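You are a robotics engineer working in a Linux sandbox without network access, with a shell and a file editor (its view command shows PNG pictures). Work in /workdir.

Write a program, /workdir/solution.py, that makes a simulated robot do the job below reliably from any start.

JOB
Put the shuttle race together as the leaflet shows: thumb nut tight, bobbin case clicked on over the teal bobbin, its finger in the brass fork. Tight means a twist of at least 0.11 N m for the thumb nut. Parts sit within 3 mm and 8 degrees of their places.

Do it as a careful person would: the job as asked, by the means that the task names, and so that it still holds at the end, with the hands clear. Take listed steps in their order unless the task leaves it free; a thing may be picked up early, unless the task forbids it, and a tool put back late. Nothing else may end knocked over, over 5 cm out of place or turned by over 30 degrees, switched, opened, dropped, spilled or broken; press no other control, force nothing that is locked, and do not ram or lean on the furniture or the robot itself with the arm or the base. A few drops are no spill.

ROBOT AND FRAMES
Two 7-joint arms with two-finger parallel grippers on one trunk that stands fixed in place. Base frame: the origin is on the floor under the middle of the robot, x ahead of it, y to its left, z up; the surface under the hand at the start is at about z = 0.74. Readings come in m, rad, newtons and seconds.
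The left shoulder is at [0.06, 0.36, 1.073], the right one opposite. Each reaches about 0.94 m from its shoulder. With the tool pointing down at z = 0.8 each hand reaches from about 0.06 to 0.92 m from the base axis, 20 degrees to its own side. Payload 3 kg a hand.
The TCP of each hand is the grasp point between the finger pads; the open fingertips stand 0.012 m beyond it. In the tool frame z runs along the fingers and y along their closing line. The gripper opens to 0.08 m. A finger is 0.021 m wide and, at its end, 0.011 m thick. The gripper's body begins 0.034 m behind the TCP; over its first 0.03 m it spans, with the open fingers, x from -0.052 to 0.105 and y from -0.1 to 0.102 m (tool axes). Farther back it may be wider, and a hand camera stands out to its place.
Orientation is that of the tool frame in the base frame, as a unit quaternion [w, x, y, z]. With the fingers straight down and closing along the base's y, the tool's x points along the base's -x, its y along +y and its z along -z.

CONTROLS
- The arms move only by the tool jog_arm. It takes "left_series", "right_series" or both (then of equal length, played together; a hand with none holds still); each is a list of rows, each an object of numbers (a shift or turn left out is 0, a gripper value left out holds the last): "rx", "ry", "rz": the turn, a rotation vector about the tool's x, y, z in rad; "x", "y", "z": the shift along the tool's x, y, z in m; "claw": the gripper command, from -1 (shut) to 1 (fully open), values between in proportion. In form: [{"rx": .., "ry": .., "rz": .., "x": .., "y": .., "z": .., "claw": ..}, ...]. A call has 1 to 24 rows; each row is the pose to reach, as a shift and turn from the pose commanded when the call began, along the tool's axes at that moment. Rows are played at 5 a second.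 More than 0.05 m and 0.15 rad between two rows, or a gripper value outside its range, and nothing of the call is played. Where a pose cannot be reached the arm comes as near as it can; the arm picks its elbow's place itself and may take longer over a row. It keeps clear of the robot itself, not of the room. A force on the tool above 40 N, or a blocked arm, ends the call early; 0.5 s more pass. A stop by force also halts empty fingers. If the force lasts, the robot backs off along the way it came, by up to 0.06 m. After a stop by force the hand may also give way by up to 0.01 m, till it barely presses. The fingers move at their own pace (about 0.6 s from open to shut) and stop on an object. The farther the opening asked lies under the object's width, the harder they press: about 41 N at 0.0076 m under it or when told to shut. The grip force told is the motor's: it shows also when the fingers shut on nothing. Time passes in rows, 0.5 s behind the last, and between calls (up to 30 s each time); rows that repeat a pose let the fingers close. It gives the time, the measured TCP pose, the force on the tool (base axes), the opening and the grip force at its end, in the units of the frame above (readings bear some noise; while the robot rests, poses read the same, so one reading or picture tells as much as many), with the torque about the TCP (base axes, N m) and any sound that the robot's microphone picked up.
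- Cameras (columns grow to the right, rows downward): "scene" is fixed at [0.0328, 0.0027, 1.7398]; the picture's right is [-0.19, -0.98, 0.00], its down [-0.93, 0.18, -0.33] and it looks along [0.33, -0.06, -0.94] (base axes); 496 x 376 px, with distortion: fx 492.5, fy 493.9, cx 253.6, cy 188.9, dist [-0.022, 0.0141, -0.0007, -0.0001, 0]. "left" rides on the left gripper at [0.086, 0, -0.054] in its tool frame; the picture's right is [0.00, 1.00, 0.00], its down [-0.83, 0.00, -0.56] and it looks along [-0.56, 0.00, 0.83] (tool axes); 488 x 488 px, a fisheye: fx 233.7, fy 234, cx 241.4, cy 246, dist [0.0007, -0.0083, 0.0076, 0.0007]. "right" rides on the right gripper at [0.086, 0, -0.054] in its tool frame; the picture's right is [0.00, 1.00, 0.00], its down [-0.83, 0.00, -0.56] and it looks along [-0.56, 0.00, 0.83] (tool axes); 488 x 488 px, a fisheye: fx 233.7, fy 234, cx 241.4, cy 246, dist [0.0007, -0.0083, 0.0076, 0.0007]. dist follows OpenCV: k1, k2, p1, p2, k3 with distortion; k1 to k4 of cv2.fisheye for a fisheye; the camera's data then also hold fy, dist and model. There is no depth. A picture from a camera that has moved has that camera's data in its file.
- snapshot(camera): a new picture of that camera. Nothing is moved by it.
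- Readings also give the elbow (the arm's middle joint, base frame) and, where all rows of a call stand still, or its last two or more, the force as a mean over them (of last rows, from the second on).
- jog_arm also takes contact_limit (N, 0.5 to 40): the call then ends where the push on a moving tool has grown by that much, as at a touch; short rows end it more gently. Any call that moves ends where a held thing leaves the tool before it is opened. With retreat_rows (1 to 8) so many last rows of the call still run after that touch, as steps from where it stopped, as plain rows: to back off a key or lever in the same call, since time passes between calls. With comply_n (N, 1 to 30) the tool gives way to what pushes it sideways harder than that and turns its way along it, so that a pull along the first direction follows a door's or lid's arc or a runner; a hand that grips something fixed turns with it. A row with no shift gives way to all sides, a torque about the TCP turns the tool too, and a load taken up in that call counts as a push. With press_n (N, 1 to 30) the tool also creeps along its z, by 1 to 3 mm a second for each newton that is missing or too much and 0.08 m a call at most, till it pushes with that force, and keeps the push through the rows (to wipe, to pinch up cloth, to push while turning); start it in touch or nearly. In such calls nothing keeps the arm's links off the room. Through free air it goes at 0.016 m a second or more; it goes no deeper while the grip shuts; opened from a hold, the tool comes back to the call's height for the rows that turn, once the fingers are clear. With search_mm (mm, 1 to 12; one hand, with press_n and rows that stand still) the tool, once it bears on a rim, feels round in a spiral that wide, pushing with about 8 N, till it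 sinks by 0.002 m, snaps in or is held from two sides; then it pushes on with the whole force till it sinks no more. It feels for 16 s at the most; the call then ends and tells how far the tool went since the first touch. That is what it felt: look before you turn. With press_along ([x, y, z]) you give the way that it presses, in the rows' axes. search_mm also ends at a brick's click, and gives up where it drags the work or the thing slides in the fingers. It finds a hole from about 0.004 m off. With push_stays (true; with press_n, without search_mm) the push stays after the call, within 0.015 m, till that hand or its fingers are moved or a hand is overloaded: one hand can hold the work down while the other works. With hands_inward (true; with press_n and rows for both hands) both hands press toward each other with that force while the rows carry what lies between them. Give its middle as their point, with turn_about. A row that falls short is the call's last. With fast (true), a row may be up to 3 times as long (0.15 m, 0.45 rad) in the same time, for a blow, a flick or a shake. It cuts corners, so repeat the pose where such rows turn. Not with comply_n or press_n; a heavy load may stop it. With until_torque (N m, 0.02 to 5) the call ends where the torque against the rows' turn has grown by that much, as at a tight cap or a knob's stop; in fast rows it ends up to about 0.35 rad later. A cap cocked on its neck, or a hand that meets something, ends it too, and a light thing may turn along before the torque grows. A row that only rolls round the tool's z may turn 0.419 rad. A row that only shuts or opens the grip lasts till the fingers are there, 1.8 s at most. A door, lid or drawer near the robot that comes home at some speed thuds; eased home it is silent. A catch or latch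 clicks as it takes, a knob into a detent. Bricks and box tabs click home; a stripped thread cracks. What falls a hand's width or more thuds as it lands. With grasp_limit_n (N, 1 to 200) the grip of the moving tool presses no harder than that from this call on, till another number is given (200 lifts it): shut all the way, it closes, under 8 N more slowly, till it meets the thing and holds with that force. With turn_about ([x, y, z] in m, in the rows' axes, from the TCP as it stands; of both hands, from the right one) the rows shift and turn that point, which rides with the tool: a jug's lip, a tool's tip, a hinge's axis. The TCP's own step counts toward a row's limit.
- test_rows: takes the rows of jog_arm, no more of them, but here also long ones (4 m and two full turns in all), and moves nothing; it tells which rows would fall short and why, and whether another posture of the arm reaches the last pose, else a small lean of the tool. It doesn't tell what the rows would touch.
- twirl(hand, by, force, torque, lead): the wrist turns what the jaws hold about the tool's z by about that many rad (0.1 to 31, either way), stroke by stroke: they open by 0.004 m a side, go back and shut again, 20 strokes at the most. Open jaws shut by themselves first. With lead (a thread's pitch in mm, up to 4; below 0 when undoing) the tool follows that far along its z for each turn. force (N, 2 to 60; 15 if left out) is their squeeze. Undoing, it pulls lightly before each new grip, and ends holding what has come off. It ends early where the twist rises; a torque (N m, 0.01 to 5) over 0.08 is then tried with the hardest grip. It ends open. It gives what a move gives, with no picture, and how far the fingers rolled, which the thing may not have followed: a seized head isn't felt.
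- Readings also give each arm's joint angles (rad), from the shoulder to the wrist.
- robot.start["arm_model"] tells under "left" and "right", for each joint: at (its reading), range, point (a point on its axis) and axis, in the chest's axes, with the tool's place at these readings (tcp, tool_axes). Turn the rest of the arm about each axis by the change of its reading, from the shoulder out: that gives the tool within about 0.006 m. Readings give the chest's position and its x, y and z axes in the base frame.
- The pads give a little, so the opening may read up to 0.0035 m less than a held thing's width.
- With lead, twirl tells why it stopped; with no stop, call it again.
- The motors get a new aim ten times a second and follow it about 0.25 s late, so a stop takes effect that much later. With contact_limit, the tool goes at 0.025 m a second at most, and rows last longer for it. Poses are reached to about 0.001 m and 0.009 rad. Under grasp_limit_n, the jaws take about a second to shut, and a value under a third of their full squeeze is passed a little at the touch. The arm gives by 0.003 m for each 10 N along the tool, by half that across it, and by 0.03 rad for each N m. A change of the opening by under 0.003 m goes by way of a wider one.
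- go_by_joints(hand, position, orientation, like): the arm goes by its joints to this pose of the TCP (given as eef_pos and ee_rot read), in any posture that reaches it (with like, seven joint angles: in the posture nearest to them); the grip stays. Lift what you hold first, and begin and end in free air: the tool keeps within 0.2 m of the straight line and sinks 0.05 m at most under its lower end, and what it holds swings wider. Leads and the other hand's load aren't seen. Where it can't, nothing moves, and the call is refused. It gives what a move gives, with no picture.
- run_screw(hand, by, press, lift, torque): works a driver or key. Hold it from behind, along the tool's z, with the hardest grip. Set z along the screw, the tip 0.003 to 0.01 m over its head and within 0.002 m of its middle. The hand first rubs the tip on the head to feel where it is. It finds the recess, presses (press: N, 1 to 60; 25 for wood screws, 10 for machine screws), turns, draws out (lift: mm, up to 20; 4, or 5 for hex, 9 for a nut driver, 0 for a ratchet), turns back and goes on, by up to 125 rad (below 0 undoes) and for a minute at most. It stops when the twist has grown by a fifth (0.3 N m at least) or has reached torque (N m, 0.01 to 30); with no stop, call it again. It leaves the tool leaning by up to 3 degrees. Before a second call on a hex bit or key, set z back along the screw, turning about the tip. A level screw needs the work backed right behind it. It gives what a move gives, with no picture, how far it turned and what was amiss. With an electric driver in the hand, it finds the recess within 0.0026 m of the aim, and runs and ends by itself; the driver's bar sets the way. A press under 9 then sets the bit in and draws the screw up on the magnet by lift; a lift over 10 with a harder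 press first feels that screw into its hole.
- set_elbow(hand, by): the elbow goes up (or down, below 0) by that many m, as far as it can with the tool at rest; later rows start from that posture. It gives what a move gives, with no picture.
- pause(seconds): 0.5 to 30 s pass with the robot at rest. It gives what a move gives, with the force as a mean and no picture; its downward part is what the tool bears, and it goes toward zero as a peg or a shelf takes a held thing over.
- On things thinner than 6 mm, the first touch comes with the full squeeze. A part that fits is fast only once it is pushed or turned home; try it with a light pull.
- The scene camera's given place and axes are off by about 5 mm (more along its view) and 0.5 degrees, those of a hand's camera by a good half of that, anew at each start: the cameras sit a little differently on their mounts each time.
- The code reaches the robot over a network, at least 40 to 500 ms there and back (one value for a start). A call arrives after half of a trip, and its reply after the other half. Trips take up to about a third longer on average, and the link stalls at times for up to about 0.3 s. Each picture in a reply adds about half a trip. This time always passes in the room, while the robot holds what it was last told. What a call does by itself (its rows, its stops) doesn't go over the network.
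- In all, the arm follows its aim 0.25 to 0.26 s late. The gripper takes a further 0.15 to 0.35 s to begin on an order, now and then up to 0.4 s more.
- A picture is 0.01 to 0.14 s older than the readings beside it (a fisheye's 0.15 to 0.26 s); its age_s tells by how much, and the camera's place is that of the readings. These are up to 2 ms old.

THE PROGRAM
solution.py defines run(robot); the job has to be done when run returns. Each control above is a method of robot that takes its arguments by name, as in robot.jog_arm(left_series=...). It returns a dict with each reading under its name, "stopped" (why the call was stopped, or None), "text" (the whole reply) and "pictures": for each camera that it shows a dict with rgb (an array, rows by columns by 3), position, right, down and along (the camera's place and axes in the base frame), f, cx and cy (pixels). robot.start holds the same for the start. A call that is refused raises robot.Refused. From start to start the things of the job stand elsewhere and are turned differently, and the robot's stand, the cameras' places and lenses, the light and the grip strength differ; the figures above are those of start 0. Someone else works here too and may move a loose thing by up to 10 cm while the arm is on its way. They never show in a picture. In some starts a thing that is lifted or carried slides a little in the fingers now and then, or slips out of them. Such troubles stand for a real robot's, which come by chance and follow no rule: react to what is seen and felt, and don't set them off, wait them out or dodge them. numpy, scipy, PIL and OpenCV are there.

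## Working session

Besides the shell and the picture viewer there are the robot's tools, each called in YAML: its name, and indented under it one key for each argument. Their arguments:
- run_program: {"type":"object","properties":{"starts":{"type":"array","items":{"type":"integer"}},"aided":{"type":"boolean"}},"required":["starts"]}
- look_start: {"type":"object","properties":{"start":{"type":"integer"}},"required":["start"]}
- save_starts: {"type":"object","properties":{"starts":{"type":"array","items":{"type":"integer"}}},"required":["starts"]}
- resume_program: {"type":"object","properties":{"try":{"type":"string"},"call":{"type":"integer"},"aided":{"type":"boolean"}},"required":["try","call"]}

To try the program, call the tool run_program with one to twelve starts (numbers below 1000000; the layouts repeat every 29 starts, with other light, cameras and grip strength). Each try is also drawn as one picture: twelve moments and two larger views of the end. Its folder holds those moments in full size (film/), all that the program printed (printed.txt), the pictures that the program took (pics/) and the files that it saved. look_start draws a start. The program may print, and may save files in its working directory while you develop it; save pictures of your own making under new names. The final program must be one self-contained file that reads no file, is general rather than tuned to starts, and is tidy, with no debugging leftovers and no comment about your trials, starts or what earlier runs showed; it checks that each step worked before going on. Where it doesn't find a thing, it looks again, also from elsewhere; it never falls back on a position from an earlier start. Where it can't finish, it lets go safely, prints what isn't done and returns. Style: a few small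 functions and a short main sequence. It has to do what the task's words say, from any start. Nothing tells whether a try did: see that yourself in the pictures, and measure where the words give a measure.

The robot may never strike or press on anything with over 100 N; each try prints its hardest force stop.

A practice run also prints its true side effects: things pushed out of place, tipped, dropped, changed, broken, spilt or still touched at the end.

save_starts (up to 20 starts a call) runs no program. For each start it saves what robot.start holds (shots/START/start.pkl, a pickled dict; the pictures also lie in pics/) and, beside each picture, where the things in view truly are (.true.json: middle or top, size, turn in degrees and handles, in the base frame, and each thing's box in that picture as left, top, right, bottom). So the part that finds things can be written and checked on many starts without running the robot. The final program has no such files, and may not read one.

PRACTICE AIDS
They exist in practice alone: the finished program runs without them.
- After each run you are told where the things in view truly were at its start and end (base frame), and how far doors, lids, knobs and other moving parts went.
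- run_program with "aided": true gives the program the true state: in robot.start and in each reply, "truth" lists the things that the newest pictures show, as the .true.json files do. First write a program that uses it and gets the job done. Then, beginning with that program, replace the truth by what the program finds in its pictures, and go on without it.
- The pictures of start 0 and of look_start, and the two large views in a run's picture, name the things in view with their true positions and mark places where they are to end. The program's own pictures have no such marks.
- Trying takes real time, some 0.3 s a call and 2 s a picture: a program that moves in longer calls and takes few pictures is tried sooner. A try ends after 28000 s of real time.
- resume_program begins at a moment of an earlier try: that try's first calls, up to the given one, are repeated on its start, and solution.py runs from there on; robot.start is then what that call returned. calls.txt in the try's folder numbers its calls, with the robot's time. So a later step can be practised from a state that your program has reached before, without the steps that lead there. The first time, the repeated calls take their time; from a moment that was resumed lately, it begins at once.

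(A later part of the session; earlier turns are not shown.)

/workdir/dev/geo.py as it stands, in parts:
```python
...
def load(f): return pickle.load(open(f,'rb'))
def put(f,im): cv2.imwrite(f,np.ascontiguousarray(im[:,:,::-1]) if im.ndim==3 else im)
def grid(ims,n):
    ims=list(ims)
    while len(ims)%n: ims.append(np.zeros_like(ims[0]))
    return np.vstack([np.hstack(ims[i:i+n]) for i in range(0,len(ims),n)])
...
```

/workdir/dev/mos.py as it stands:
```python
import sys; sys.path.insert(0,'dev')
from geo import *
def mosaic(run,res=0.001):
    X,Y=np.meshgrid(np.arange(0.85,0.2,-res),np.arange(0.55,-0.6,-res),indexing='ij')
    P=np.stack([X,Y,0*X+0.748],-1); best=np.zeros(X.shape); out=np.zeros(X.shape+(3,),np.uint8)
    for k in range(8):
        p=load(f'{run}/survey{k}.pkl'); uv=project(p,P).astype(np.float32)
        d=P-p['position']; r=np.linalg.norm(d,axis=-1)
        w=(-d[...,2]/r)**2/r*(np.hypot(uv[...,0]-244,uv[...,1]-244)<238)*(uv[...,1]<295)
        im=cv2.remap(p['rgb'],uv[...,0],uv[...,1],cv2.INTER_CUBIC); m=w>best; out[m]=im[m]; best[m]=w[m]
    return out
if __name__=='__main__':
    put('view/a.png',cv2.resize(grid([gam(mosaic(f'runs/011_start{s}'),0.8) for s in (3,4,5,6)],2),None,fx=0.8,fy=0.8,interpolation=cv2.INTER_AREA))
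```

run_program:
  starts: [2,7,8,9,10,11,12,13,14,15,16,17]
  aided: true

```text
start 2: the program ran to its end; ended at 92 s after 74 calls; force stops 0; side effects: none; picture: runs/012_start2/film.png
truly, at the start (base frame, m): shuttle race middle [0.481, 0.012, 0.761], turned 160.0 degrees; shuttle hook middle [0.629, 0.013, 0.749], turned -20.0 degrees; teal bobbin middle [0.65, -0.106, 0.746], turned 116.0 degrees; race ring middle [0.468, 0.131, 0.746], turned -88.0 degrees; thumb nut middle [0.534, 0.12, 0.748], turned 28.0 degrees; bobbin case middle [0.516, -0.344, 0.749], turned 176.0 degrees; shuttle parts tray middle [0.48, -0.204, 0.747], turned -89.0 degrees; yellow t-shirt middle [0.756, 0.35, 0.777]; leaflet middle [0.806, -0.072, 0.873], turned -92.0 degrees; green long-sleeved top middle [0.753, -0.453, 0.769]
truly, at the end (base frame, m): shuttle race middle [0.43, 0.018, 0.761], turned 161.0 degrees; shuttle hook middle [0.629, 0.013, 0.749], turned -20.0 degrees; teal bobbin middle [0.65, -0.106, 0.746], turned 116.0 degrees; race ring middle [0.468, 0.131, 0.746], turned -88.0 degrees; thumb nut middle [0.534, 0.12, 0.748], turned 28.0 degrees; bobbin case middle [0.516, -0.344, 0.749], turned 176.0 degrees; leaflet middle [0.806, -0.072, 0.873], turned -92.0 degrees; shuttle parts tray middle [0.48, -0.204, 0.747], turned -89.0 degrees; yellow t-shirt middle [0.756, 0.35, 0.777]; green long-sleeved top middle [0.753, -0.453, 0.769]
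  moved [0.481 0.012 0.761] [0.43, 0.018, 0.761]

start 7: the program ran to its end; ended at 101 s after 70 calls; force stops 1, the hardest at 40 N; side effects: none; picture: runs/012_start7/film.png
truly, at the start (base frame, m): shuttle race middle [0.478, 0.239, 0.761], turned 109.0 degrees; shuttle hook middle [0.47, 0.119, 0.749], turned -49.0 degrees; teal bobbin middle [0.483, -0.115, 0.752], turned 154.0 degrees; race ring middle [0.638, -0.125, 0.753], turned -70.0 degrees; thumb nut middle [0.384, -0.072, 0.748], turned 179.0 degrees; bobbin case middle [0.624, 0.131, 0.749], turned 94.0 degrees; shuttle parts tray middle [0.525, -0.06, 0.747], turned -90.0 degrees; green long-sleeved top middle [0.753, -0.303, 0.769]; leaflet middle [0.815, 0.062, 0.873], turned -85.0 degrees; yellow t-shirt middle [0.756, 0.5, 0.777]
truly, at the end (base frame, m): shuttle race middle [0.478, 0.239, 0.761], turned 109.0 degrees; shuttle hook middle [0.47, 0.119, 0.749], turned -49.0 degrees; teal bobbin middle [0.483, -0.115, 0.752], turned 154.0 degrees; race ring middle [0.638, -0.125, 0.753], turned -70.0 degrees; thumb nut middle [0.384, -0.072, 0.748], turned 179.0 degrees; bobbin case middle [0.624, 0.131, 0.749], turned 94.0 degrees; shuttle parts tray middle [0.525, -0.06, 0.747], turned -90.0 degrees; leaflet middle [0.815, 0.062, 0.873], turned -85.0 degrees; green long-sleeved top middle [0.753, -0.303, 0.769]

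start 8: the program ran to its end; ended at 107 s after 70 calls; force stops 0; side effects: none; picture: runs/012_start8/film.png
truly, at the start (base frame, m): shuttle race middle [0.479, 0.08, 0.761], turned 104.0 degrees; shuttle hook middle [0.543, -0.03, 0.749], turned -175.0 degrees; teal bobbin middle [0.369, 0.131, 0.746], turned -142.0 degrees; race ring middle [0.308, -0.036, 0.746], turned 100.0 degrees; thumb nut middle [0.48, -0.366, 0.748], turned 73.0 degrees; bobbin case middle [0.29, -0.272, 0.749], turned 49.0 degrees; shuttle parts tray middle [0.425, -0.21, 0.747], turned -90.0 degrees; green long-sleeved top middle [0.653, -0.453, 0.769]; leaflet middle [0.709, -0.073, 0.873], turned -91.0 degrees; yellow t-shirt middle [0.656, 0.349, 0.777]
truly, at the end (base frame, m): shuttle race middle [0.479, 0.08, 0.761], turned 104.0 degrees; shuttle hook middle [0.543, -0.03, 0.749], turned -175.0 degrees; teal bobbin middle [0.369, 0.131, 0.746], turned -142.0 degrees; race ring middle [0.308, -0.036, 0.746], turned 100.0 degrees; bobbin case middle [0.29, -0.272, 0.749], turned 49.0 degrees; yellow t-shirt middle [0.656, 0.349, 0.777]; leaflet middle [0.709, -0.073, 0.873], turned -91.0 degrees; shuttle parts tray middle [0.425, -0.21, 0.747], turned -90.0 degrees

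start 9: the program ran to its end; ended at 84 s after 70 calls; force stops 1, the hardest at 40 N; side effects: none; picture: runs/012_start9/film.png
truly, at the start (base frame, m): shuttle race middle [0.426, 0.225, 0.761], turned 4.0 degrees; teal bobbin middle [0.57, 0.196, 0.746], turned 155.0 degrees; race ring middle [0.351, 0.125, 0.746], turned 155.0 degrees; thumb nut middle [0.568, 0.074, 0.748], turned -159.0 degrees; bobbin case middle [0.463, 0.029, 0.755], turned 40.0 degrees; leaflet middle [0.724, 0.063, 0.873], turned -82.0 degrees; shuttle parts tray middle [0.479, -0.072, 0.747], turned -92.0 degrees; yellow t-shirt middle [0.706, 0.499, 0.777]; green long-sleeved top middle [0.703, -0.303, 0.769]
truly, at the end (base frame, m): shuttle race middle [0.426, 0.225, 0.761], turned 4.0 degrees; teal bobbin middle [0.57, 0.196, 0.746], turned 155.0 degrees; race ring middle [0.351, 0.125, 0.746], turned 155.0 degrees; thumb nut middle [0.568, 0.074, 0.748], turned -159.0 degrees; bobbin case middle [0.463, 0.029, 0.755], turned 40.0 degrees; leaflet middle [0.724, 0.063, 0.873], turned -82.0 degrees; yellow t-shirt middle [0.706, 0.499, 0.777]; shuttle parts tray middle [0.479, -0.072, 0.747], turned -92.0 degrees; order tray middle [0.655, 0.075, 0.45], turned -90.0 degrees
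truly, parts that move: mailer left front ear turns from 90 (shut) to 0 (open) degrees: -0 at the start, -0 to -0 on the way, -0 at the end

start 10: the program ran to its end; ended at 93 s after 70 calls; force stops 0; side effects: none; picture: runs/012_start10/film.png
truly, at the start (base frame, m): shuttle race middle [0.572, 0.087, 0.761], turned -145.0 degrees; shuttle hook middle [0.658, -0.095, 0.749], turned -104.0 degrees; teal bobbin middle [0.505, -0.04, 0.746], turned 116.0 degrees; race ring middle [0.53, -0.159, 0.757], turned -124.0 degrees; thumb nut middle [0.656, -0.268, 0.748], turned 12.0 degrees; bobbin case middle [0.556, -0.444, 0.749], turned -16.0 degrees; shuttle parts tray middle [0.511, -0.272, 0.747], turned -88.0 degrees; yellow t-shirt middle [0.756, 0.3, 0.777]; leaflet middle [0.815, -0.151, 0.873], turned -89.0 degrees
truly, at the end (base frame, m): shuttle race middle [0.572, 0.087, 0.761], turned -145.0 degrees; shuttle hook middle [0.658, -0.095, 0.749], turned -104.0 degrees; teal bobbin middle [0.505, -0.04, 0.746], turned 116.0 degrees; race ring middle [0.53, -0.159, 0.757], turned -124.0 degrees; thumb nut middle [0.656, -0.268, 0.748], turned 12.0 degrees; bobbin case middle [0.556, -0.444, 0.749], turned -16.0 degrees; leaflet middle [0.815, -0.151, 0.873], turned -89.0 degrees; shuttle parts tray middle [0.511, -0.272, 0.747], turned -88.0 degrees; yellow t-shirt middle [0.756, 0.3, 0.777]

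start 11: the program ran to its end; ended at 86 s after 70 calls; force stops 0; side effects: none; picture: runs/012_start11/film.png
truly, at the start (base frame, m): shuttle race middle [0.515, 0.192, 0.761], turned -49.0 degrees; shuttle hook middle [0.579, 0.078, 0.749], turned 77.0 degrees; teal bobbin middle [0.527, -0.273, 0.746], turned 58.0 degrees; race ring middle [0.506, -0.192, 0.755], turned -39.0 degrees; thumb nut middle [0.364, 0.075, 0.748], turned -159.0 degrees; bobbin case middle [0.389, -0.283, 0.749], turned -109.0 degrees; green long-sleeved top middle [0.703, -0.353, 0.769]; yellow t-shirt middle [0.706, 0.45, 0.777]; shuttle parts tray middle [0.475, -0.11, 0.747], turned -90.0 degrees; leaflet middle [0.773, 0.064, 0.873], turned -104.0 degrees
truly, at the end (base frame, m): shuttle race middle [0.515, 0.192, 0.761], turned -49.0 degrees; shuttle hook middle [0.579, 0.078, 0.749], turned 77.0 degrees; teal bobbin middle [0.527, -0.273, 0.746], turned 58.0 degrees; race ring middle [0.506, -0.192, 0.755], turned -39.0 degrees; thumb nut middle [0.364, 0.075, 0.748], turned -159.0 degrees; bobbin case middle [0.389, -0.283, 0.749], turned -109.0 degrees; shuttle parts tray middle [0.475, -0.11, 0.747], turned -90.0 degrees; green long-sleeved top middle [0.703, -0.353, 0.769]; leaflet middle [0.773, 0.064, 0.873], turned -104.0 degrees

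start 12: the program ran to its end; ended at 108 s after 71 calls; force stops 0; side effects: none; picture: runs/012_start12/film.png
truly, at the start (base frame, m): shuttle race middle [0.632, 0.18, 0.761], turned 46.0 degrees; shuttle hook middle [0.705, -0.28, 0.749], turned -151.0 degrees; teal bobbin middle [0.493, 0.031, 0.746], turned 96.0 degrees; race ring middle [0.77, -0.013, 0.746], turned 92.0 degrees; thumb nut middle [0.516, -0.164, 0.748], turned -161.0 degrees; bobbin case middle [0.608, -0.293, 0.749], turned 98.0 degrees; shuttle parts tray middle [0.664, -0.088, 0.747], turned -67.0 degrees; green long-sleeved top middle [0.853, -0.353, 0.769]; yellow t-shirt middle [0.856, 0.45, 0.777]
truly, at the end (base frame, m): shuttle race middle [0.632, 0.18, 0.761], turned 46.0 degrees; shuttle hook middle [0.705, -0.28, 0.749], turned -151.0 degrees; teal bobbin middle [0.493, 0.031, 0.746], turned 96.0 degrees; race ring middle [0.77, -0.013, 0.746], turned 92.0 degrees; thumb nut middle [0.516, -0.164, 0.748], turned -161.0 degrees; bobbin case middle [0.608, -0.293, 0.749], turned 98.0 degrees; shuttle parts tray middle [0.664, -0.088, 0.747], turned -67.0 degrees; leaflet middle [0.923, 0.09, 0.873], turned -89.0 degrees
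truly, parts that move: mailer front wall turns from 90 (shut) to 0 (open) degrees: 0 at the start, 0 to 0 on the way, 0 at the end

start 13: the program ran to its end; ended at 93 s after 70 calls; force stops 0; side effects: none; picture: runs/012_start13/film.png
truly, at the start (base frame, m): shuttle race middle [0.574, 0.116, 0.761], turned -81.0 degrees; shuttle hook middle [0.352, -0.352, 0.749], turned 121.0 degrees; teal bobbin middle [0.549, -0.307, 0.752], turned -119.0 degrees; race ring middle [0.348, -0.075, 0.746], turned -8.0 degrees; thumb nut middle [0.611, -0.287, 0.748], turned 179.0 degrees; bobbin case middle [0.465, -0.26, 0.755], turned -131.0 degrees; green long-sleeved top middle [0.703, -0.453, 0.769]; leaflet middle [0.745, -0.078, 0.873], turned -90.0 degrees; yellow t-shirt middle [0.706, 0.35, 0.777]; shuttle parts tray middle [0.475, -0.21, 0.747], turned -90.0 degrees
truly, at the end (base frame, m): shuttle race middle [0.574, 0.116, 0.761], turned -81.0 degrees; shuttle hook middle [0.352, -0.352, 0.749], turned 121.0 degrees; teal bobbin middle [0.549, -0.307, 0.752], turned -119.0 degrees; race ring middle [0.348, -0.075, 0.746], turned -8.0 degrees; thumb nut middle [0.611, -0.287, 0.748], turned 179.0 degrees; bobbin case middle [0.465, -0.26, 0.755], turned -131.0 degrees; shuttle parts tray middle [0.475, -0.21, 0.747], turned -90.0 degrees; leaflet middle [0.745, -0.078, 0.873], turned -90.0 degrees; green long-sleeved top middle [0.703, -0.453, 0.769]

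start 14: the program ran to its end; ended at 86 s after 70 calls; force stops 1, the hardest at 40 N; side effects: none; picture: runs/012_start14/film.png
truly, at the start (base frame, m): shuttle race middle [0.375, 0.329, 0.761], turned 95.0 degrees; shuttle hook middle [0.412, -0.094, 0.755], turned -143.0 degrees; teal bobbin middle [0.309, 0.238, 0.746], turned 66.0 degrees; race ring middle [0.348, 0.197, 0.746], turned -4.0 degrees; thumb nut middle [0.507, -0.187, 0.748], turned 143.0 degrees; bobbin case middle [0.286, -0.047, 0.749], turned -164.0 degrees; leaflet middle [0.664, 0.124, 0.873], turned -83.0 degrees; shuttle parts tray middle [0.425, -0.06, 0.747], turned -90.0 degrees; yellow t-shirt middle [0.656, 0.499, 0.777]; green long-sleeved top middle [0.653, -0.303, 0.769]
truly, at the end (base frame, m): shuttle race middle [0.375, 0.329, 0.761], turned 95.0 degrees; shuttle hook middle [0.412, -0.094, 0.755], turned -143.0 degrees; teal bobbin middle [0.309, 0.238, 0.746], turned 66.0 degrees; race ring middle [0.348, 0.197, 0.746], turned -4.0 degrees; thumb nut middle [0.507, -0.187, 0.748], turned 143.0 degrees; bobbin case middle [0.286, -0.047, 0.749], turned -164.0 degrees; yellow t-shirt middle [0.656, 0.499, 0.777]; leaflet middle [0.664, 0.124, 0.873], turned -83.0 degrees; shuttle parts tray middle [0.425, -0.06, 0.747], turned -90.0 degrees

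start 15: the program ran to its end; ended at 111 s after 71 calls; force stops 1, the hardest at 40 N; side effects: none; picture: runs/012_start15/film.png
truly, at the start (base frame, m): shuttle race middle [0.531, 0.155, 0.761], turned 43.0 degrees; shuttle hook middle [0.505, -0.06, 0.755], turned 50.0 degrees; teal bobbin middle [0.717, -0.062, 0.746], turned -139.0 degrees; race ring middle [0.475, -0.18, 0.753], turned -84.0 degrees; thumb nut middle [0.651, 0.133, 0.748], turned -171.0 degrees; bobbin case middle [0.656, -0.186, 0.749], turned -46.0 degrees; shuttle parts tray middle [0.575, -0.06, 0.747], turned -90.0 degrees; green long-sleeved top middle [0.803, -0.303, 0.769]; leaflet middle [0.868, 0.161, 0.873], turned -86.0 degrees; yellow t-shirt middle [0.806, 0.499, 0.777]
truly, at the end (base frame, m): shuttle race middle [0.531, 0.155, 0.761], turned 43.0 degrees; shuttle hook middle [0.505, -0.06, 0.755], turned 50.0 degrees; teal bobbin middle [0.717, -0.062, 0.746], turned -139.0 degrees; race ring middle [0.475, -0.18, 0.753], turned -84.0 degrees; thumb nut middle [0.651, 0.133, 0.748], turned -171.0 degrees; bobbin case middle [0.656, -0.186, 0.749], turned -46.0 degrees; shuttle parts tray middle [0.575, -0.06, 0.747], turned -90.0 degrees; leaflet middle [0.868, 0.161, 0.873], turned -86.0 degrees; green long-sleeved top middle [0.803, -0.303, 0.769]

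start 16: the program ran to its end; ended at 91 s after 70 calls; force stops 0; side effects: none; picture: runs/012_start16/film.png
truly, at the start (base frame, m): shuttle race middle [0.444, 0.183, 0.761], turned 11.0 degrees; shuttle hook middle [0.376, -0.273, 0.749], turned 151.0 degrees; teal bobbin middle [0.488, 0.059, 0.746], turned 136.0 degrees; race ring middle [0.51, -0.203, 0.756], turned -64.0 degrees; thumb nut middle [0.611, -0.246, 0.748], turned -36.0 degrees; bobbin case middle [0.59, 0.223, 0.749], turned 110.0 degrees; leaflet middle [0.758, -0.008, 0.873], turned -88.0 degrees; yellow t-shirt middle [0.706, 0.45, 0.777]; green long-sleeved top middle [0.703, -0.353, 0.769]; shuttle parts tray middle [0.475, -0.11, 0.747], turned -90.0 degrees
truly, at the end (base frame, m): shuttle race middle [0.444, 0.183, 0.761], turned 11.0 degrees; teal bobbin middle [0.488, 0.059, 0.746], turned 136.0 degrees; race ring middle [0.51, -0.203, 0.756], turned -64.0 degrees; thumb nut middle [0.611, -0.246, 0.748], turned -36.0 degrees; bobbin case middle [0.59, 0.223, 0.749], turned 110.0 degrees; leaflet middle [0.758, -0.008, 0.873], turned -88.0 degrees; shuttle parts tray middle [0.475, -0.11, 0.747], turned -90.0 degrees; yellow t-shirt middle [0.706, 0.45, 0.777]

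start 17: the program ran to its end; ended at 100 s after 70 calls; force stops 0; side effects: none; picture: runs/012_start17/film.png
truly, at the start (base frame, m): shuttle race middle [0.465, 0.223, 0.761], turned 105.0 degrees; shuttle hook middle [0.647, -0.133, 0.749], turned -108.0 degrees; teal bobbin middle [0.458, -0.059, 0.752], turned 116.0 degrees; race ring middle [0.5, 0.061, 0.746], turned -145.0 degrees; thumb nut middle [0.394, 0.07, 0.748], turned -12.0 degrees; bobbin case middle [0.547, -0.095, 0.755], turned -41.0 degrees; shuttle parts tray middle [0.525, -0.11, 0.747], turned -90.0 degrees; yellow t-shirt middle [0.756, 0.449, 0.777]
truly, at the end (base frame, m): shuttle race middle [0.465, 0.223, 0.761], turned 105.0 degrees; shuttle hook middle [0.647, -0.133, 0.749], turned -108.0 degrees; teal bobbin middle [0.458, -0.059, 0.752], turned 116.0 degrees; race ring middle [0.5, 0.061, 0.746], turned -145.0 degrees; thumb nut middle [0.394, 0.07, 0.748], turned -12.0 degrees; bobbin case middle [0.547, -0.095, 0.755], turned -41.0 degrees; shuttle parts tray middle [0.525, -0.11, 0.747], turned -90.0 degrees; leaflet middle [0.802, 0.118, 0.873], turned -92.0 degrees; green long-sleeved top middle [0.753, -0.353, 0.769]
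```

run_program:
  starts: [18,19,20,21,22,23,24,25,26,27,28]
  aided: true

```text
start 18: the program ran to its end; ended at 78 s after 70 calls; force stops 0; side effects: none; picture: runs/013_start18/film.png
truly, at the start (base frame, m): shuttle race middle [0.412, 0.064, 0.761], turned -96.0 degrees; shuttle hook middle [0.591, -0.088, 0.749], turned 180.0 degrees; teal bobbin middle [0.398, -0.219, 0.746], turned -73.0 degrees; race ring middle [0.539, -0.385, 0.755], turned -110.0 degrees; thumb nut middle [0.631, -0.278, 0.748], turned -170.0 degrees; bobbin case middle [0.445, -0.073, 0.749], turned -11.0 degrees; shuttle parts tray middle [0.525, -0.26, 0.747], turned -90.0 degrees; yellow t-shirt middle [0.756, 0.299, 0.777]; green long-sleeved top middle [0.753, -0.503, 0.769]; leaflet middle [0.816, -0.121, 0.873], turned -84.0 degrees
truly, at the end (base frame, m): shuttle race middle [0.412, 0.064, 0.761], turned -96.0 degrees; shuttle hook middle [0.591, -0.088, 0.749], turned 180.0 degrees; teal bobbin middle [0.398, -0.219, 0.746], turned -73.0 degrees; race ring middle [0.539, -0.385, 0.755], turned -110.0 degrees; thumb nut middle [0.631, -0.278, 0.748], turned -170.0 degrees; bobbin case middle [0.445, -0.073, 0.749], turned -11.0 degrees; shuttle parts tray middle [0.525, -0.26, 0.747], turned -90.0 degrees; leaflet middle [0.816, -0.121, 0.873], turned -84.0 degrees; green long-sleeved top middle [0.753, -0.503, 0.769]

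start 19: the program ran to its end; ended at 91 s after 70 calls; force stops 0; side effects: none; picture: runs/013_start19/film.png
truly, at the start (base frame, m): shuttle race middle [0.406, 0.115, 0.761], turned -95.0 degrees; shuttle hook middle [0.318, 0.058, 0.749], turned 52.0 degrees; teal bobbin middle [0.368, -0.363, 0.746], turned 31.0 degrees; race ring middle [0.264, -0.216, 0.746], turned 65.0 degrees; thumb nut middle [0.551, -0.149, 0.748], turned -68.0 degrees; bobbin case middle [0.364, -0.235, 0.755], turned 73.0 degrees; green long-sleeved top middle [0.653, -0.453, 0.769]; yellow t-shirt middle [0.656, 0.349, 0.777]; leaflet middle [0.716, -0.088, 0.873], turned -95.0 degrees; shuttle parts tray middle [0.4, -0.203, 0.747], turned -94.0 degrees
truly, at the end (base frame, m): shuttle race middle [0.406, 0.115, 0.761], turned -95.0 degrees; shuttle hook middle [0.318, 0.058, 0.749], turned 52.0 degrees; teal bobbin middle [0.368, -0.363, 0.746], turned 31.0 degrees; race ring middle [0.264, -0.216, 0.746], turned 65.0 degrees; thumb nut middle [0.551, -0.149, 0.748], turned -68.0 degrees; bobbin case middle [0.364, -0.235, 0.755], turned 73.0 degrees; shuttle parts tray middle [0.4, -0.203, 0.747], turned -94.0 degrees; green long-sleeved top middle [0.653, -0.453, 0.769]; leaflet middle [0.716, -0.088, 0.873], turned -95.0 degrees

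start 20: the program ran to its end; ended at 84 s after 70 calls; force stops 0; side effects: none; picture: runs/013_start20/film.png
truly, at the start (base frame, m): shuttle race middle [0.477, 0.112, 0.761], turned 99.0 degrees; shuttle hook middle [0.548, -0.144, 0.749], turned -12.0 degrees; teal bobbin middle [0.315, -0.093, 0.746], turned 18.0 degrees; race ring middle [0.455, -0.038, 0.76], turned 68.0 degrees; thumb nut middle [0.47, -0.178, 0.754], turned 87.0 degrees; bobbin case middle [0.3, -0.041, 0.749], turned -164.0 degrees; leaflet middle [0.707, 0.05, 0.873], turned -85.0 degrees; green long-sleeved top middle [0.653, -0.353, 0.769]; yellow t-shirt middle [0.656, 0.45, 0.777]; shuttle parts tray middle [0.432, -0.108, 0.747], turned -93.0 degrees
truly, at the end (base frame, m): shuttle race middle [0.477, 0.112, 0.761], turned 99.0 degrees; shuttle hook middle [0.548, -0.144, 0.749], turned -12.0 degrees; teal bobbin middle [0.315, -0.093, 0.746], turned 18.0 degrees; race ring middle [0.455, -0.038, 0.76], turned 68.0 degrees; thumb nut middle [0.47, -0.178, 0.754], turned 87.0 degrees; bobbin case middle [0.3, -0.041, 0.749], turned -164.0 degrees; shuttle parts tray middle [0.432, -0.108, 0.747], turned -93.0 degrees; leaflet middle [0.707, 0.05, 0.873], turned -85.0 degrees; green long-sleeved top middle [0.653, -0.353, 0.769]

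start 21: the program ran to its end; ended at 102 s after 71 calls; force stops 0; side effects: none; picture: runs/013_start21/film.png
truly, at the start (base frame, m): shuttle race middle [0.572, 0.211, 0.761], turned -148.0 degrees; shuttle hook middle [0.709, -0.095, 0.749], turned -34.0 degrees; teal bobbin middle [0.594, -0.255, 0.752], turned -96.0 degrees; race ring middle [0.528, -0.152, 0.752], turned -34.0 degrees; thumb nut middle [0.613, -0.032, 0.748], turned -136.0 degrees; bobbin case middle [0.511, -0.331, 0.749], turned 119.0 degrees; shuttle parts tray middle [0.575, -0.16, 0.747], turned -90.0 degrees; leaflet middle [0.873, -0.033, 0.873], turned -91.0 degrees; yellow t-shirt middle [0.806, 0.399, 0.777]; green long-sleeved top middle [0.803, -0.403, 0.769]
truly, at the end (base frame, m): shuttle race middle [0.572, 0.211, 0.761], turned -148.0 degrees; shuttle hook middle [0.709, -0.095, 0.749], turned -34.0 degrees; teal bobbin middle [0.594, -0.255, 0.752], turned -96.0 degrees; race ring middle [0.528, -0.152, 0.752], turned -34.0 degrees; thumb nut middle [0.613, -0.032, 0.748], turned -136.0 degrees; bobbin case middle [0.511, -0.331, 0.749], turned 119.0 degrees; shuttle parts tray middle [0.575, -0.16, 0.747], turned -90.0 degrees; green long-sleeved top middle [0.803, -0.403, 0.769]; leaflet middle [0.873, -0.033, 0.873], turned -91.0 degrees

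start 22: the program ran to its end; ended at 98 s after 70 calls; force stops 0; side effects: none; picture: runs/013_start22/film.png
truly, at the start (base frame, m): shuttle race middle [0.482, 0.139, 0.761], turned 85.0 degrees; shuttle hook middle [0.345, -0.084, 0.749], turned 95.0 degrees; teal bobbin middle [0.344, -0.183, 0.746], turned 138.0 degrees; race ring middle [0.359, 0.007, 0.746], turned 150.0 degrees; thumb nut middle [0.526, -0.122, 0.754], turned -47.0 degrees; bobbin case middle [0.488, -0.056, 0.755], turned -43.0 degrees; leaflet middle [0.716, 0.062, 0.873], turned -90.0 degrees; shuttle parts tray middle [0.486, -0.14, 0.747], turned -87.0 degrees; yellow t-shirt middle [0.706, 0.45, 0.777]; green long-sleeved top middle [0.703, -0.353, 0.769]
truly, at the end (base frame, m): shuttle race middle [0.482, 0.139, 0.761], turned 85.0 degrees; shuttle hook middle [0.345, -0.084, 0.749], turned 95.0 degrees; teal bobbin middle [0.344, -0.183, 0.746], turned 138.0 degrees; race ring middle [0.359, 0.007, 0.746], turned 150.0 degrees; thumb nut middle [0.526, -0.122, 0.754], turned -47.0 degrees; bobbin case middle [0.488, -0.056, 0.755], turned -43.0 degrees; shuttle parts tray middle [0.486, -0.14, 0.747], turned -87.0 degrees; leaflet middle [0.716, 0.062, 0.873], turned -90.0 degrees; green long-sleeved top middle [0.703, -0.353, 0.769]

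start 23: the program ran to its end; ended at 79 s after 70 calls; force stops 0; side effects: none; picture: runs/013_start23/film.png
truly, at the start (base frame, m): shuttle race middle [0.486, 0.189, 0.761], turned -21.0 degrees; shuttle hook middle [0.299, -0.08, 0.749], turned -156.0 degrees; teal bobbin middle [0.357, -0.178, 0.752], turned -179.0 degrees; race ring middle [0.462, -0.015, 0.759], turned 41.0 degrees; thumb nut middle [0.55, -0.183, 0.748], turned -45.0 degrees; bobbin case middle [0.291, 0.0, 0.749], turned -111.0 degrees; green long-sleeved top middle [0.653, -0.353, 0.769]; yellow t-shirt middle [0.656, 0.45, 0.777]; leaflet middle [0.721, 0.021, 0.873], turned -79.0 degrees; shuttle parts tray middle [0.425, -0.11, 0.747], turned -90.0 degrees
truly, at the end (base frame, m): shuttle race middle [0.486, 0.189, 0.761], turned -21.0 degrees; shuttle hook middle [0.299, -0.08, 0.749], turned -156.0 degrees; teal bobbin middle [0.357, -0.178, 0.752], turned -179.0 degrees; race ring middle [0.462, -0.015, 0.759], turned 41.0 degrees; thumb nut middle [0.55, -0.183, 0.748], turned -45.0 degrees; bobbin case middle [0.291, 0.0, 0.749], turned -111.0 degrees; shuttle parts tray middle [0.425, -0.11, 0.747], turned -90.0 degrees; green long-sleeved top middle [0.653, -0.353, 0.769]; leaflet middle [0.721, 0.021, 0.873], turned -79.0 degrees

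start 24: the program ran to its end; ended at 89 s after 70 calls; force stops 0; side effects: none; picture: runs/013_start24/film.png
truly, at the start (base frame, m): shuttle race middle [0.61, -0.027, 0.761], turned -54.0 degrees; shuttle hook middle [0.511, -0.165, 0.755], turned 11.0 degrees; teal bobbin middle [0.702, -0.108, 0.746], turned 162.0 degrees; race ring middle [0.415, -0.228, 0.746], turned 79.0 degrees; thumb nut middle [0.487, 0.073, 0.748], turned -27.0 degrees; bobbin case middle [0.718, -0.297, 0.749], turned -38.0 degrees; shuttle parts tray middle [0.541, -0.232, 0.747], turned -92.0 degrees; yellow t-shirt middle [0.806, 0.299, 0.777]; leaflet middle [0.863, -0.102, 0.873], turned -90.0 degrees
truly, at the end (base frame, m): shuttle race middle [0.61, -0.027, 0.761], turned -54.0 degrees; shuttle hook middle [0.511, -0.165, 0.755], turned 11.0 degrees; teal bobbin middle [0.702, -0.108, 0.746], turned 162.0 degrees; race ring middle [0.415, -0.228, 0.746], turned 79.0 degrees; thumb nut middle [0.487, 0.073, 0.748], turned -27.0 degrees; bobbin case middle [0.718, -0.297, 0.749], turned -38.0 degrees; leaflet middle [0.863, -0.102, 0.873], turned -90.0 degrees; shuttle parts tray middle [0.541, -0.232, 0.747], turned -92.0 degrees; yellow t-shirt middle [0.806, 0.299, 0.777]

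start 25: the program ran to its end; ended at 88 s after 70 calls; force stops 0; side effects: none; picture: runs/013_start25/film.png
truly, at the start (base frame, m): shuttle race middle [0.479, 0.125, 0.761], turned 95.0 degrees; shuttle hook middle [0.428, -0.33, 0.749], turned 45.0 degrees; teal bobbin middle [0.634, 0.037, 0.746], turned -170.0 degrees; race ring middle [0.447, -0.05, 0.757], turned 169.0 degrees; thumb nut middle [0.394, -0.175, 0.748], turned 86.0 degrees; bobbin case middle [0.392, -0.23, 0.749], turned -71.0 degrees; shuttle parts tray middle [0.525, -0.16, 0.747], turned -90.0 degrees; yellow t-shirt middle [0.756, 0.399, 0.777]; leaflet middle [0.793, 0.059, 0.873], turned -94.0 degrees; green long-sleeved top middle [0.753, -0.403, 0.769]
truly, at the end (base frame, m): shuttle race middle [0.479, 0.125, 0.761], turned 95.0 degrees; teal bobbin middle [0.634, 0.037, 0.746], turned -170.0 degrees; race ring middle [0.447, -0.05, 0.757], turned 169.0 degrees; thumb nut middle [0.394, -0.175, 0.748], turned 86.0 degrees; leaflet middle [0.793, 0.059, 0.873], turned -94.0 degrees; shuttle parts tray middle [0.525, -0.16, 0.747], turned -90.0 degrees; yellow t-shirt middle [0.756, 0.399, 0.777]

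start 26: the program ran to its end; ended at 97 s after 70 calls; force stops 0; side effects: none; picture: runs/013_start26/film.png
truly, at the start (base frame, m): shuttle race middle [0.557, 0.085, 0.761], turned -109.0 degrees; shuttle hook middle [0.455, -0.002, 0.749], turned -43.0 degrees; teal bobbin middle [0.666, -0.029, 0.746], turned -55.0 degrees; race ring middle [0.676, -0.182, 0.756], turned 18.0 degrees; thumb nut middle [0.651, -0.392, 0.748], turned -54.0 degrees; bobbin case middle [0.548, -0.078, 0.749], turned 59.0 degrees; shuttle parts tray middle [0.575, -0.21, 0.747], turned -90.0 degrees; leaflet middle [0.866, 0.015, 0.873], turned -97.0 degrees
truly, at the end (base frame, m): shuttle race middle [0.557, 0.085, 0.761], turned -109.0 degrees; shuttle hook middle [0.455, -0.002, 0.749], turned -43.0 degrees; teal bobbin middle [0.666, -0.029, 0.746], turned -55.0 degrees; race ring middle [0.676, -0.182, 0.756], turned 18.0 degrees; thumb nut middle [0.651, -0.392, 0.748], turned -54.0 degrees; bobbin case middle [0.548, -0.078, 0.749], turned 59.0 degrees; leaflet middle [0.866, 0.015, 0.873], turned -97.0 degrees; shuttle parts tray middle [0.575, -0.21, 0.747], turned -90.0 degrees; yellow t-shirt middle [0.806, 0.35, 0.777]

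start 27: the program ran to its end; ended at 82 s after 70 calls; force stops 0; side effects: none; picture: runs/013_start27/film.png
truly, at the start (base frame, m): shuttle race middle [0.347, 0.207, 0.761], turned 74.0 degrees; shuttle hook middle [0.307, -0.249, 0.749], turned 13.0 degrees; teal bobbin middle [0.356, 0.032, 0.746], turned 104.0 degrees; race ring middle [0.392, -0.062, 0.756], turned -95.0 degrees; thumb nut middle [0.313, -0.006, 0.748], turned 32.0 degrees; bobbin case middle [0.4, -0.316, 0.749], turned 90.0 degrees; yellow t-shirt middle [0.656, 0.399, 0.777]; shuttle parts tray middle [0.428, -0.148, 0.747], turned -90.0 degrees; leaflet middle [0.671, -0.014, 0.873], turned -96.0 degrees
truly, at the end (base frame, m): shuttle race middle [0.347, 0.207, 0.761], turned 74.0 degrees; shuttle hook middle [0.307, -0.249, 0.749], turned 13.0 degrees; teal bobbin middle [0.356, 0.032, 0.746], turned 104.0 degrees; race ring middle [0.392, -0.062, 0.756], turned -95.0 degrees; thumb nut middle [0.313, -0.006, 0.748], turned 32.0 degrees; bobbin case middle [0.4, -0.316, 0.749], turned 90.0 degrees; shuttle parts tray middle [0.428, -0.148, 0.747], turned -90.0 degrees; leaflet middle [0.671, -0.014, 0.873], turned -96.0 degrees; yellow t-shirt middle [0.656, 0.399, 0.777]

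start 28: the program ran to its end; ended at 94 s after 70 calls; force stops 0; side effects: none; picture: runs/013_start28/film.png
truly, at the start (base frame, m): shuttle race middle [0.471, 0.304, 0.761], turned 179.0 degrees; shuttle hook middle [0.5, 0.1, 0.749], turned 177.0 degrees; teal bobbin middle [0.402, 0.21, 0.746], turned 91.0 degrees; race ring middle [0.342, 0.021, 0.757], turned 57.0 degrees; thumb nut middle [0.346, 0.139, 0.748], turned 64.0 degrees; bobbin case middle [0.36, -0.143, 0.755], turned -38.0 degrees; leaflet middle [0.709, 0.088, 0.873], turned -92.0 degrees; shuttle parts tray middle [0.425, -0.06, 0.747], turned -90.0 degrees; yellow t-shirt middle [0.656, 0.499, 0.777]
truly, at the end (base frame, m): shuttle race middle [0.471, 0.304, 0.761], turned 179.0 degrees; shuttle hook middle [0.5, 0.1, 0.749], turned 177.0 degrees; teal bobbin middle [0.402, 0.21, 0.746], turned 91.0 degrees; race ring middle [0.342, 0.021, 0.757], turned 57.0 degrees; thumb nut middle [0.346, 0.139, 0.748], turned 64.0 degrees; bobbin case middle [0.36, -0.143, 0.755], turned -38.0 degrees; yellow t-shirt middle [0.656, 0.499, 0.777]; leaflet middle [0.709, 0.088, 0.873], turned -92.0 degrees; shuttle parts tray middle [0.425, -0.06, 0.747], turned -90.0 degrees
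```

```bash
cd /workdir; mkdir -p data; for d in runs/01[123]_start*; do s=${d##*start}; mkdir -p data/$s; cp $d/*.pkl data/$s/; done; for s in 7 9 14 15; do grep -v -E "^[0-9]+ [0-9.]+ s [a-z_]+$" runs/012_start$s/calls.txt | cut -c1-200; head -4 runs/012_start$s/calls.txt | tr '\n' ';'; echo; done
python3 - <<'E'
import sys; sys.path.insert(0,'dev')
from geo import *
import glob
ims=[]
for s in (7,9,14,15):
    f=sorted(glob.glob(f'runs/012_start{s}/film/*.png'))[1]
    ims.append(cv2.resize(cv2.imread(f)[:,:,::-1],(488,370)))
for s in (7,9,14,15):
    ims.append(cv2.resize(load(f'data/{s}/survey7.pkl')['rgb'][::-1,::-1],(488,370)))
put('view/a.png',grid(ims,4))
for s in range(29):
    T={}
    for k in range(8): T.update(load(f'data/{s}/survey{k}.pkl')['truth'])
    g=T['green long-sleeved top']['centre']; print(s,round(g[0]-0.653,2),round(g[1]+0.503,2),[round(min(T[n]['centre'][1] for n in T if n[:5] in('shutt','teal ','race ','thumb','bobbi'))-g[1],2)],end=' | ')
E
```

```text
1 1.4 s jog_arm;2 2.6 s jog_arm;3 5.6 s jog_arm;4 7.3 s jog_arm;
1 1.3 s jog_arm;2 2.3 s jog_arm;3 5.6 s jog_arm;4 8.2 s jog_arm;
1 1.5 s jog_arm;2 2.3 s jog_arm;3 6.2 s jog_arm;4 8.2 s jog_arm;
1 1.1 s jog_arm;2 2.1 s jog_arm;3 5.3 s jog_arm;4 6.7 s jog_arm;
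0 0.0 0.0 [0.23] | 1 0.1 0.0 [0.12] | 2 0.1 0.05 [0.11] | 3 0.1 0.0 [0.15] | 4 0.05 0.2 [0.11] | 5 0.05 0.05 [0.11] | 6 0.05 0.0 [0.07] | 7 0.1 0.2 [0.18] | 8 0.0 0.05 [0.09] | 9 0.05 0.2 [0.16] | 10 0.1 0.0 [0.06] | 11 0.05 0.15 [0.07] | 12 0.2 0.15 [0.06] | 13 0.05 0.05 [0.1] | 14 0.0 0.2 [0.12] | 15 0.15 0.2 [0.12] | 16 0.05 0.15 [0.08] | 17 0.1 0.15 [0.22] | 18 0.1 0.0 [0.12] | 19 0.0 0.05 [0.09] | 20 0.0 0.15 [0.17] | 21 0.15 0.1 [0.07] | 22 0.05 0.15 [0.17] | 23 0.0 0.15 [0.17] | 24 0.15 0.0 [0.21] | 25 0.1 0.1 [0.07] | 26 0.15 0.05 [0.06] | 27 0.0 0.1 [0.09] | 28 0.0 0.2 [0.16] | 
```

View /workdir/view/a.png

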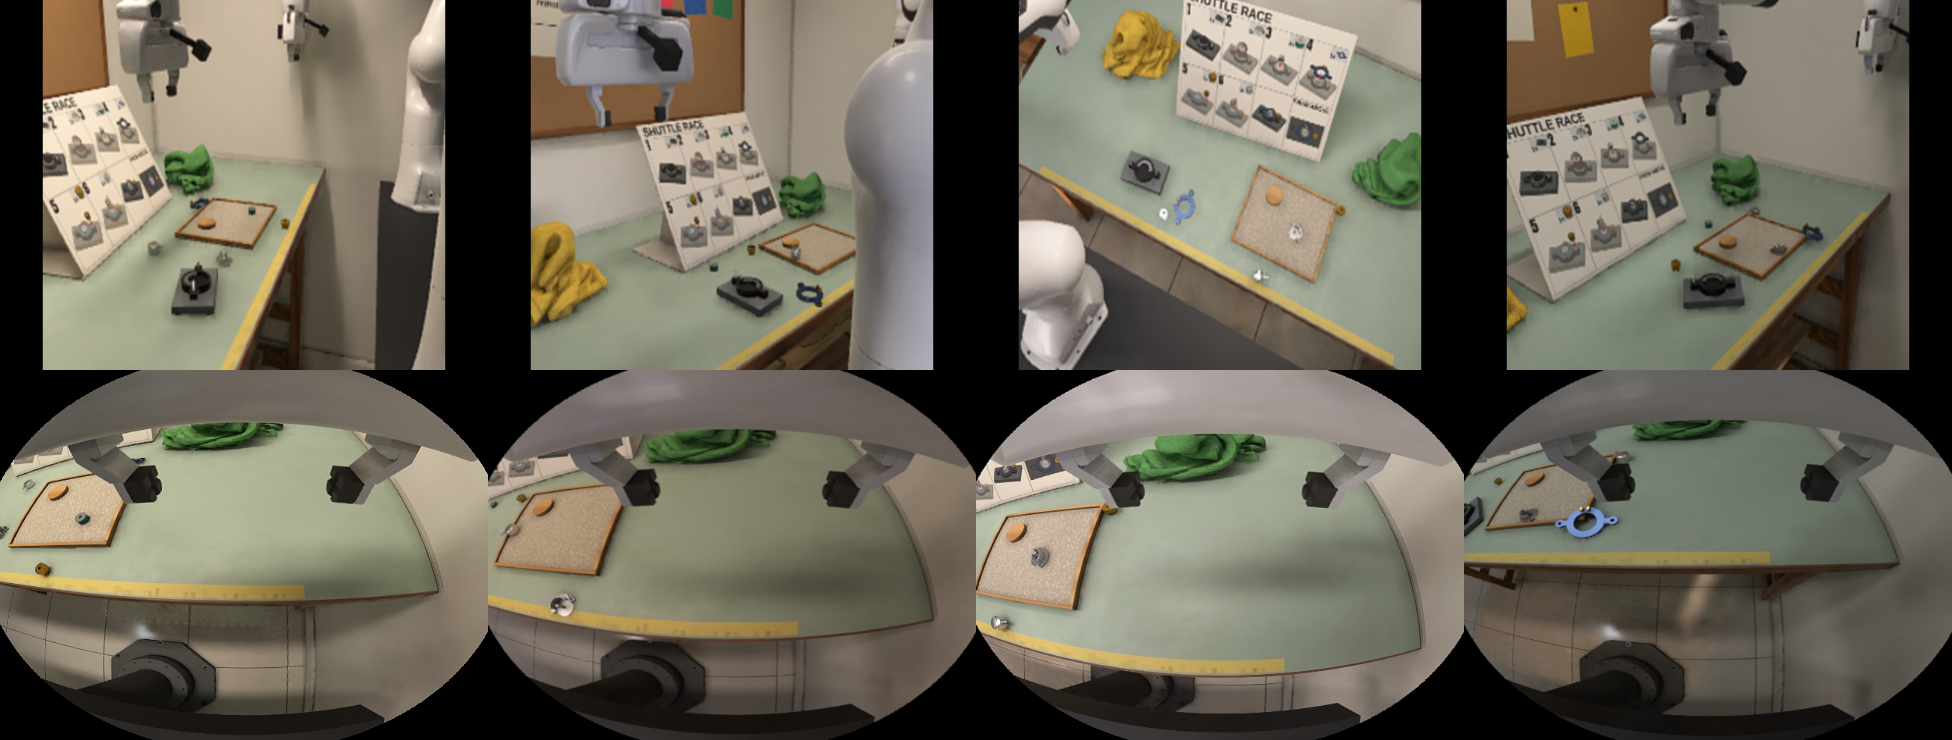

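```bash
cd /workdir; cat > dev/col.py <<'E'
from mos import *
ims=[]
for s in (0,5,7,12,14,21):
    m=mosaic(f'data/{s}',0.003); L=np.log(cv2.GaussianBlur(m.astype(np.float32),(0,0),0.7)+4)
    g=L[...,1]-(L[...,0]+L[...,2])/2; w=L[...,0]-L[...,2]
    f=lambda x,a,b: cv2.applyColorMap(np.clip((x-a)/(b-a)*255,0,255).astype(np.uint8),cv2.COLORMAP_TURBO)[:,:,::-1]
    ims+=[m,f(g,-0.05,0.3),f(w,-0.2,0.6)]
put('view/a.png',grid(ims,3))
E
python3 dev/col.py
```

```text
(no output)
```

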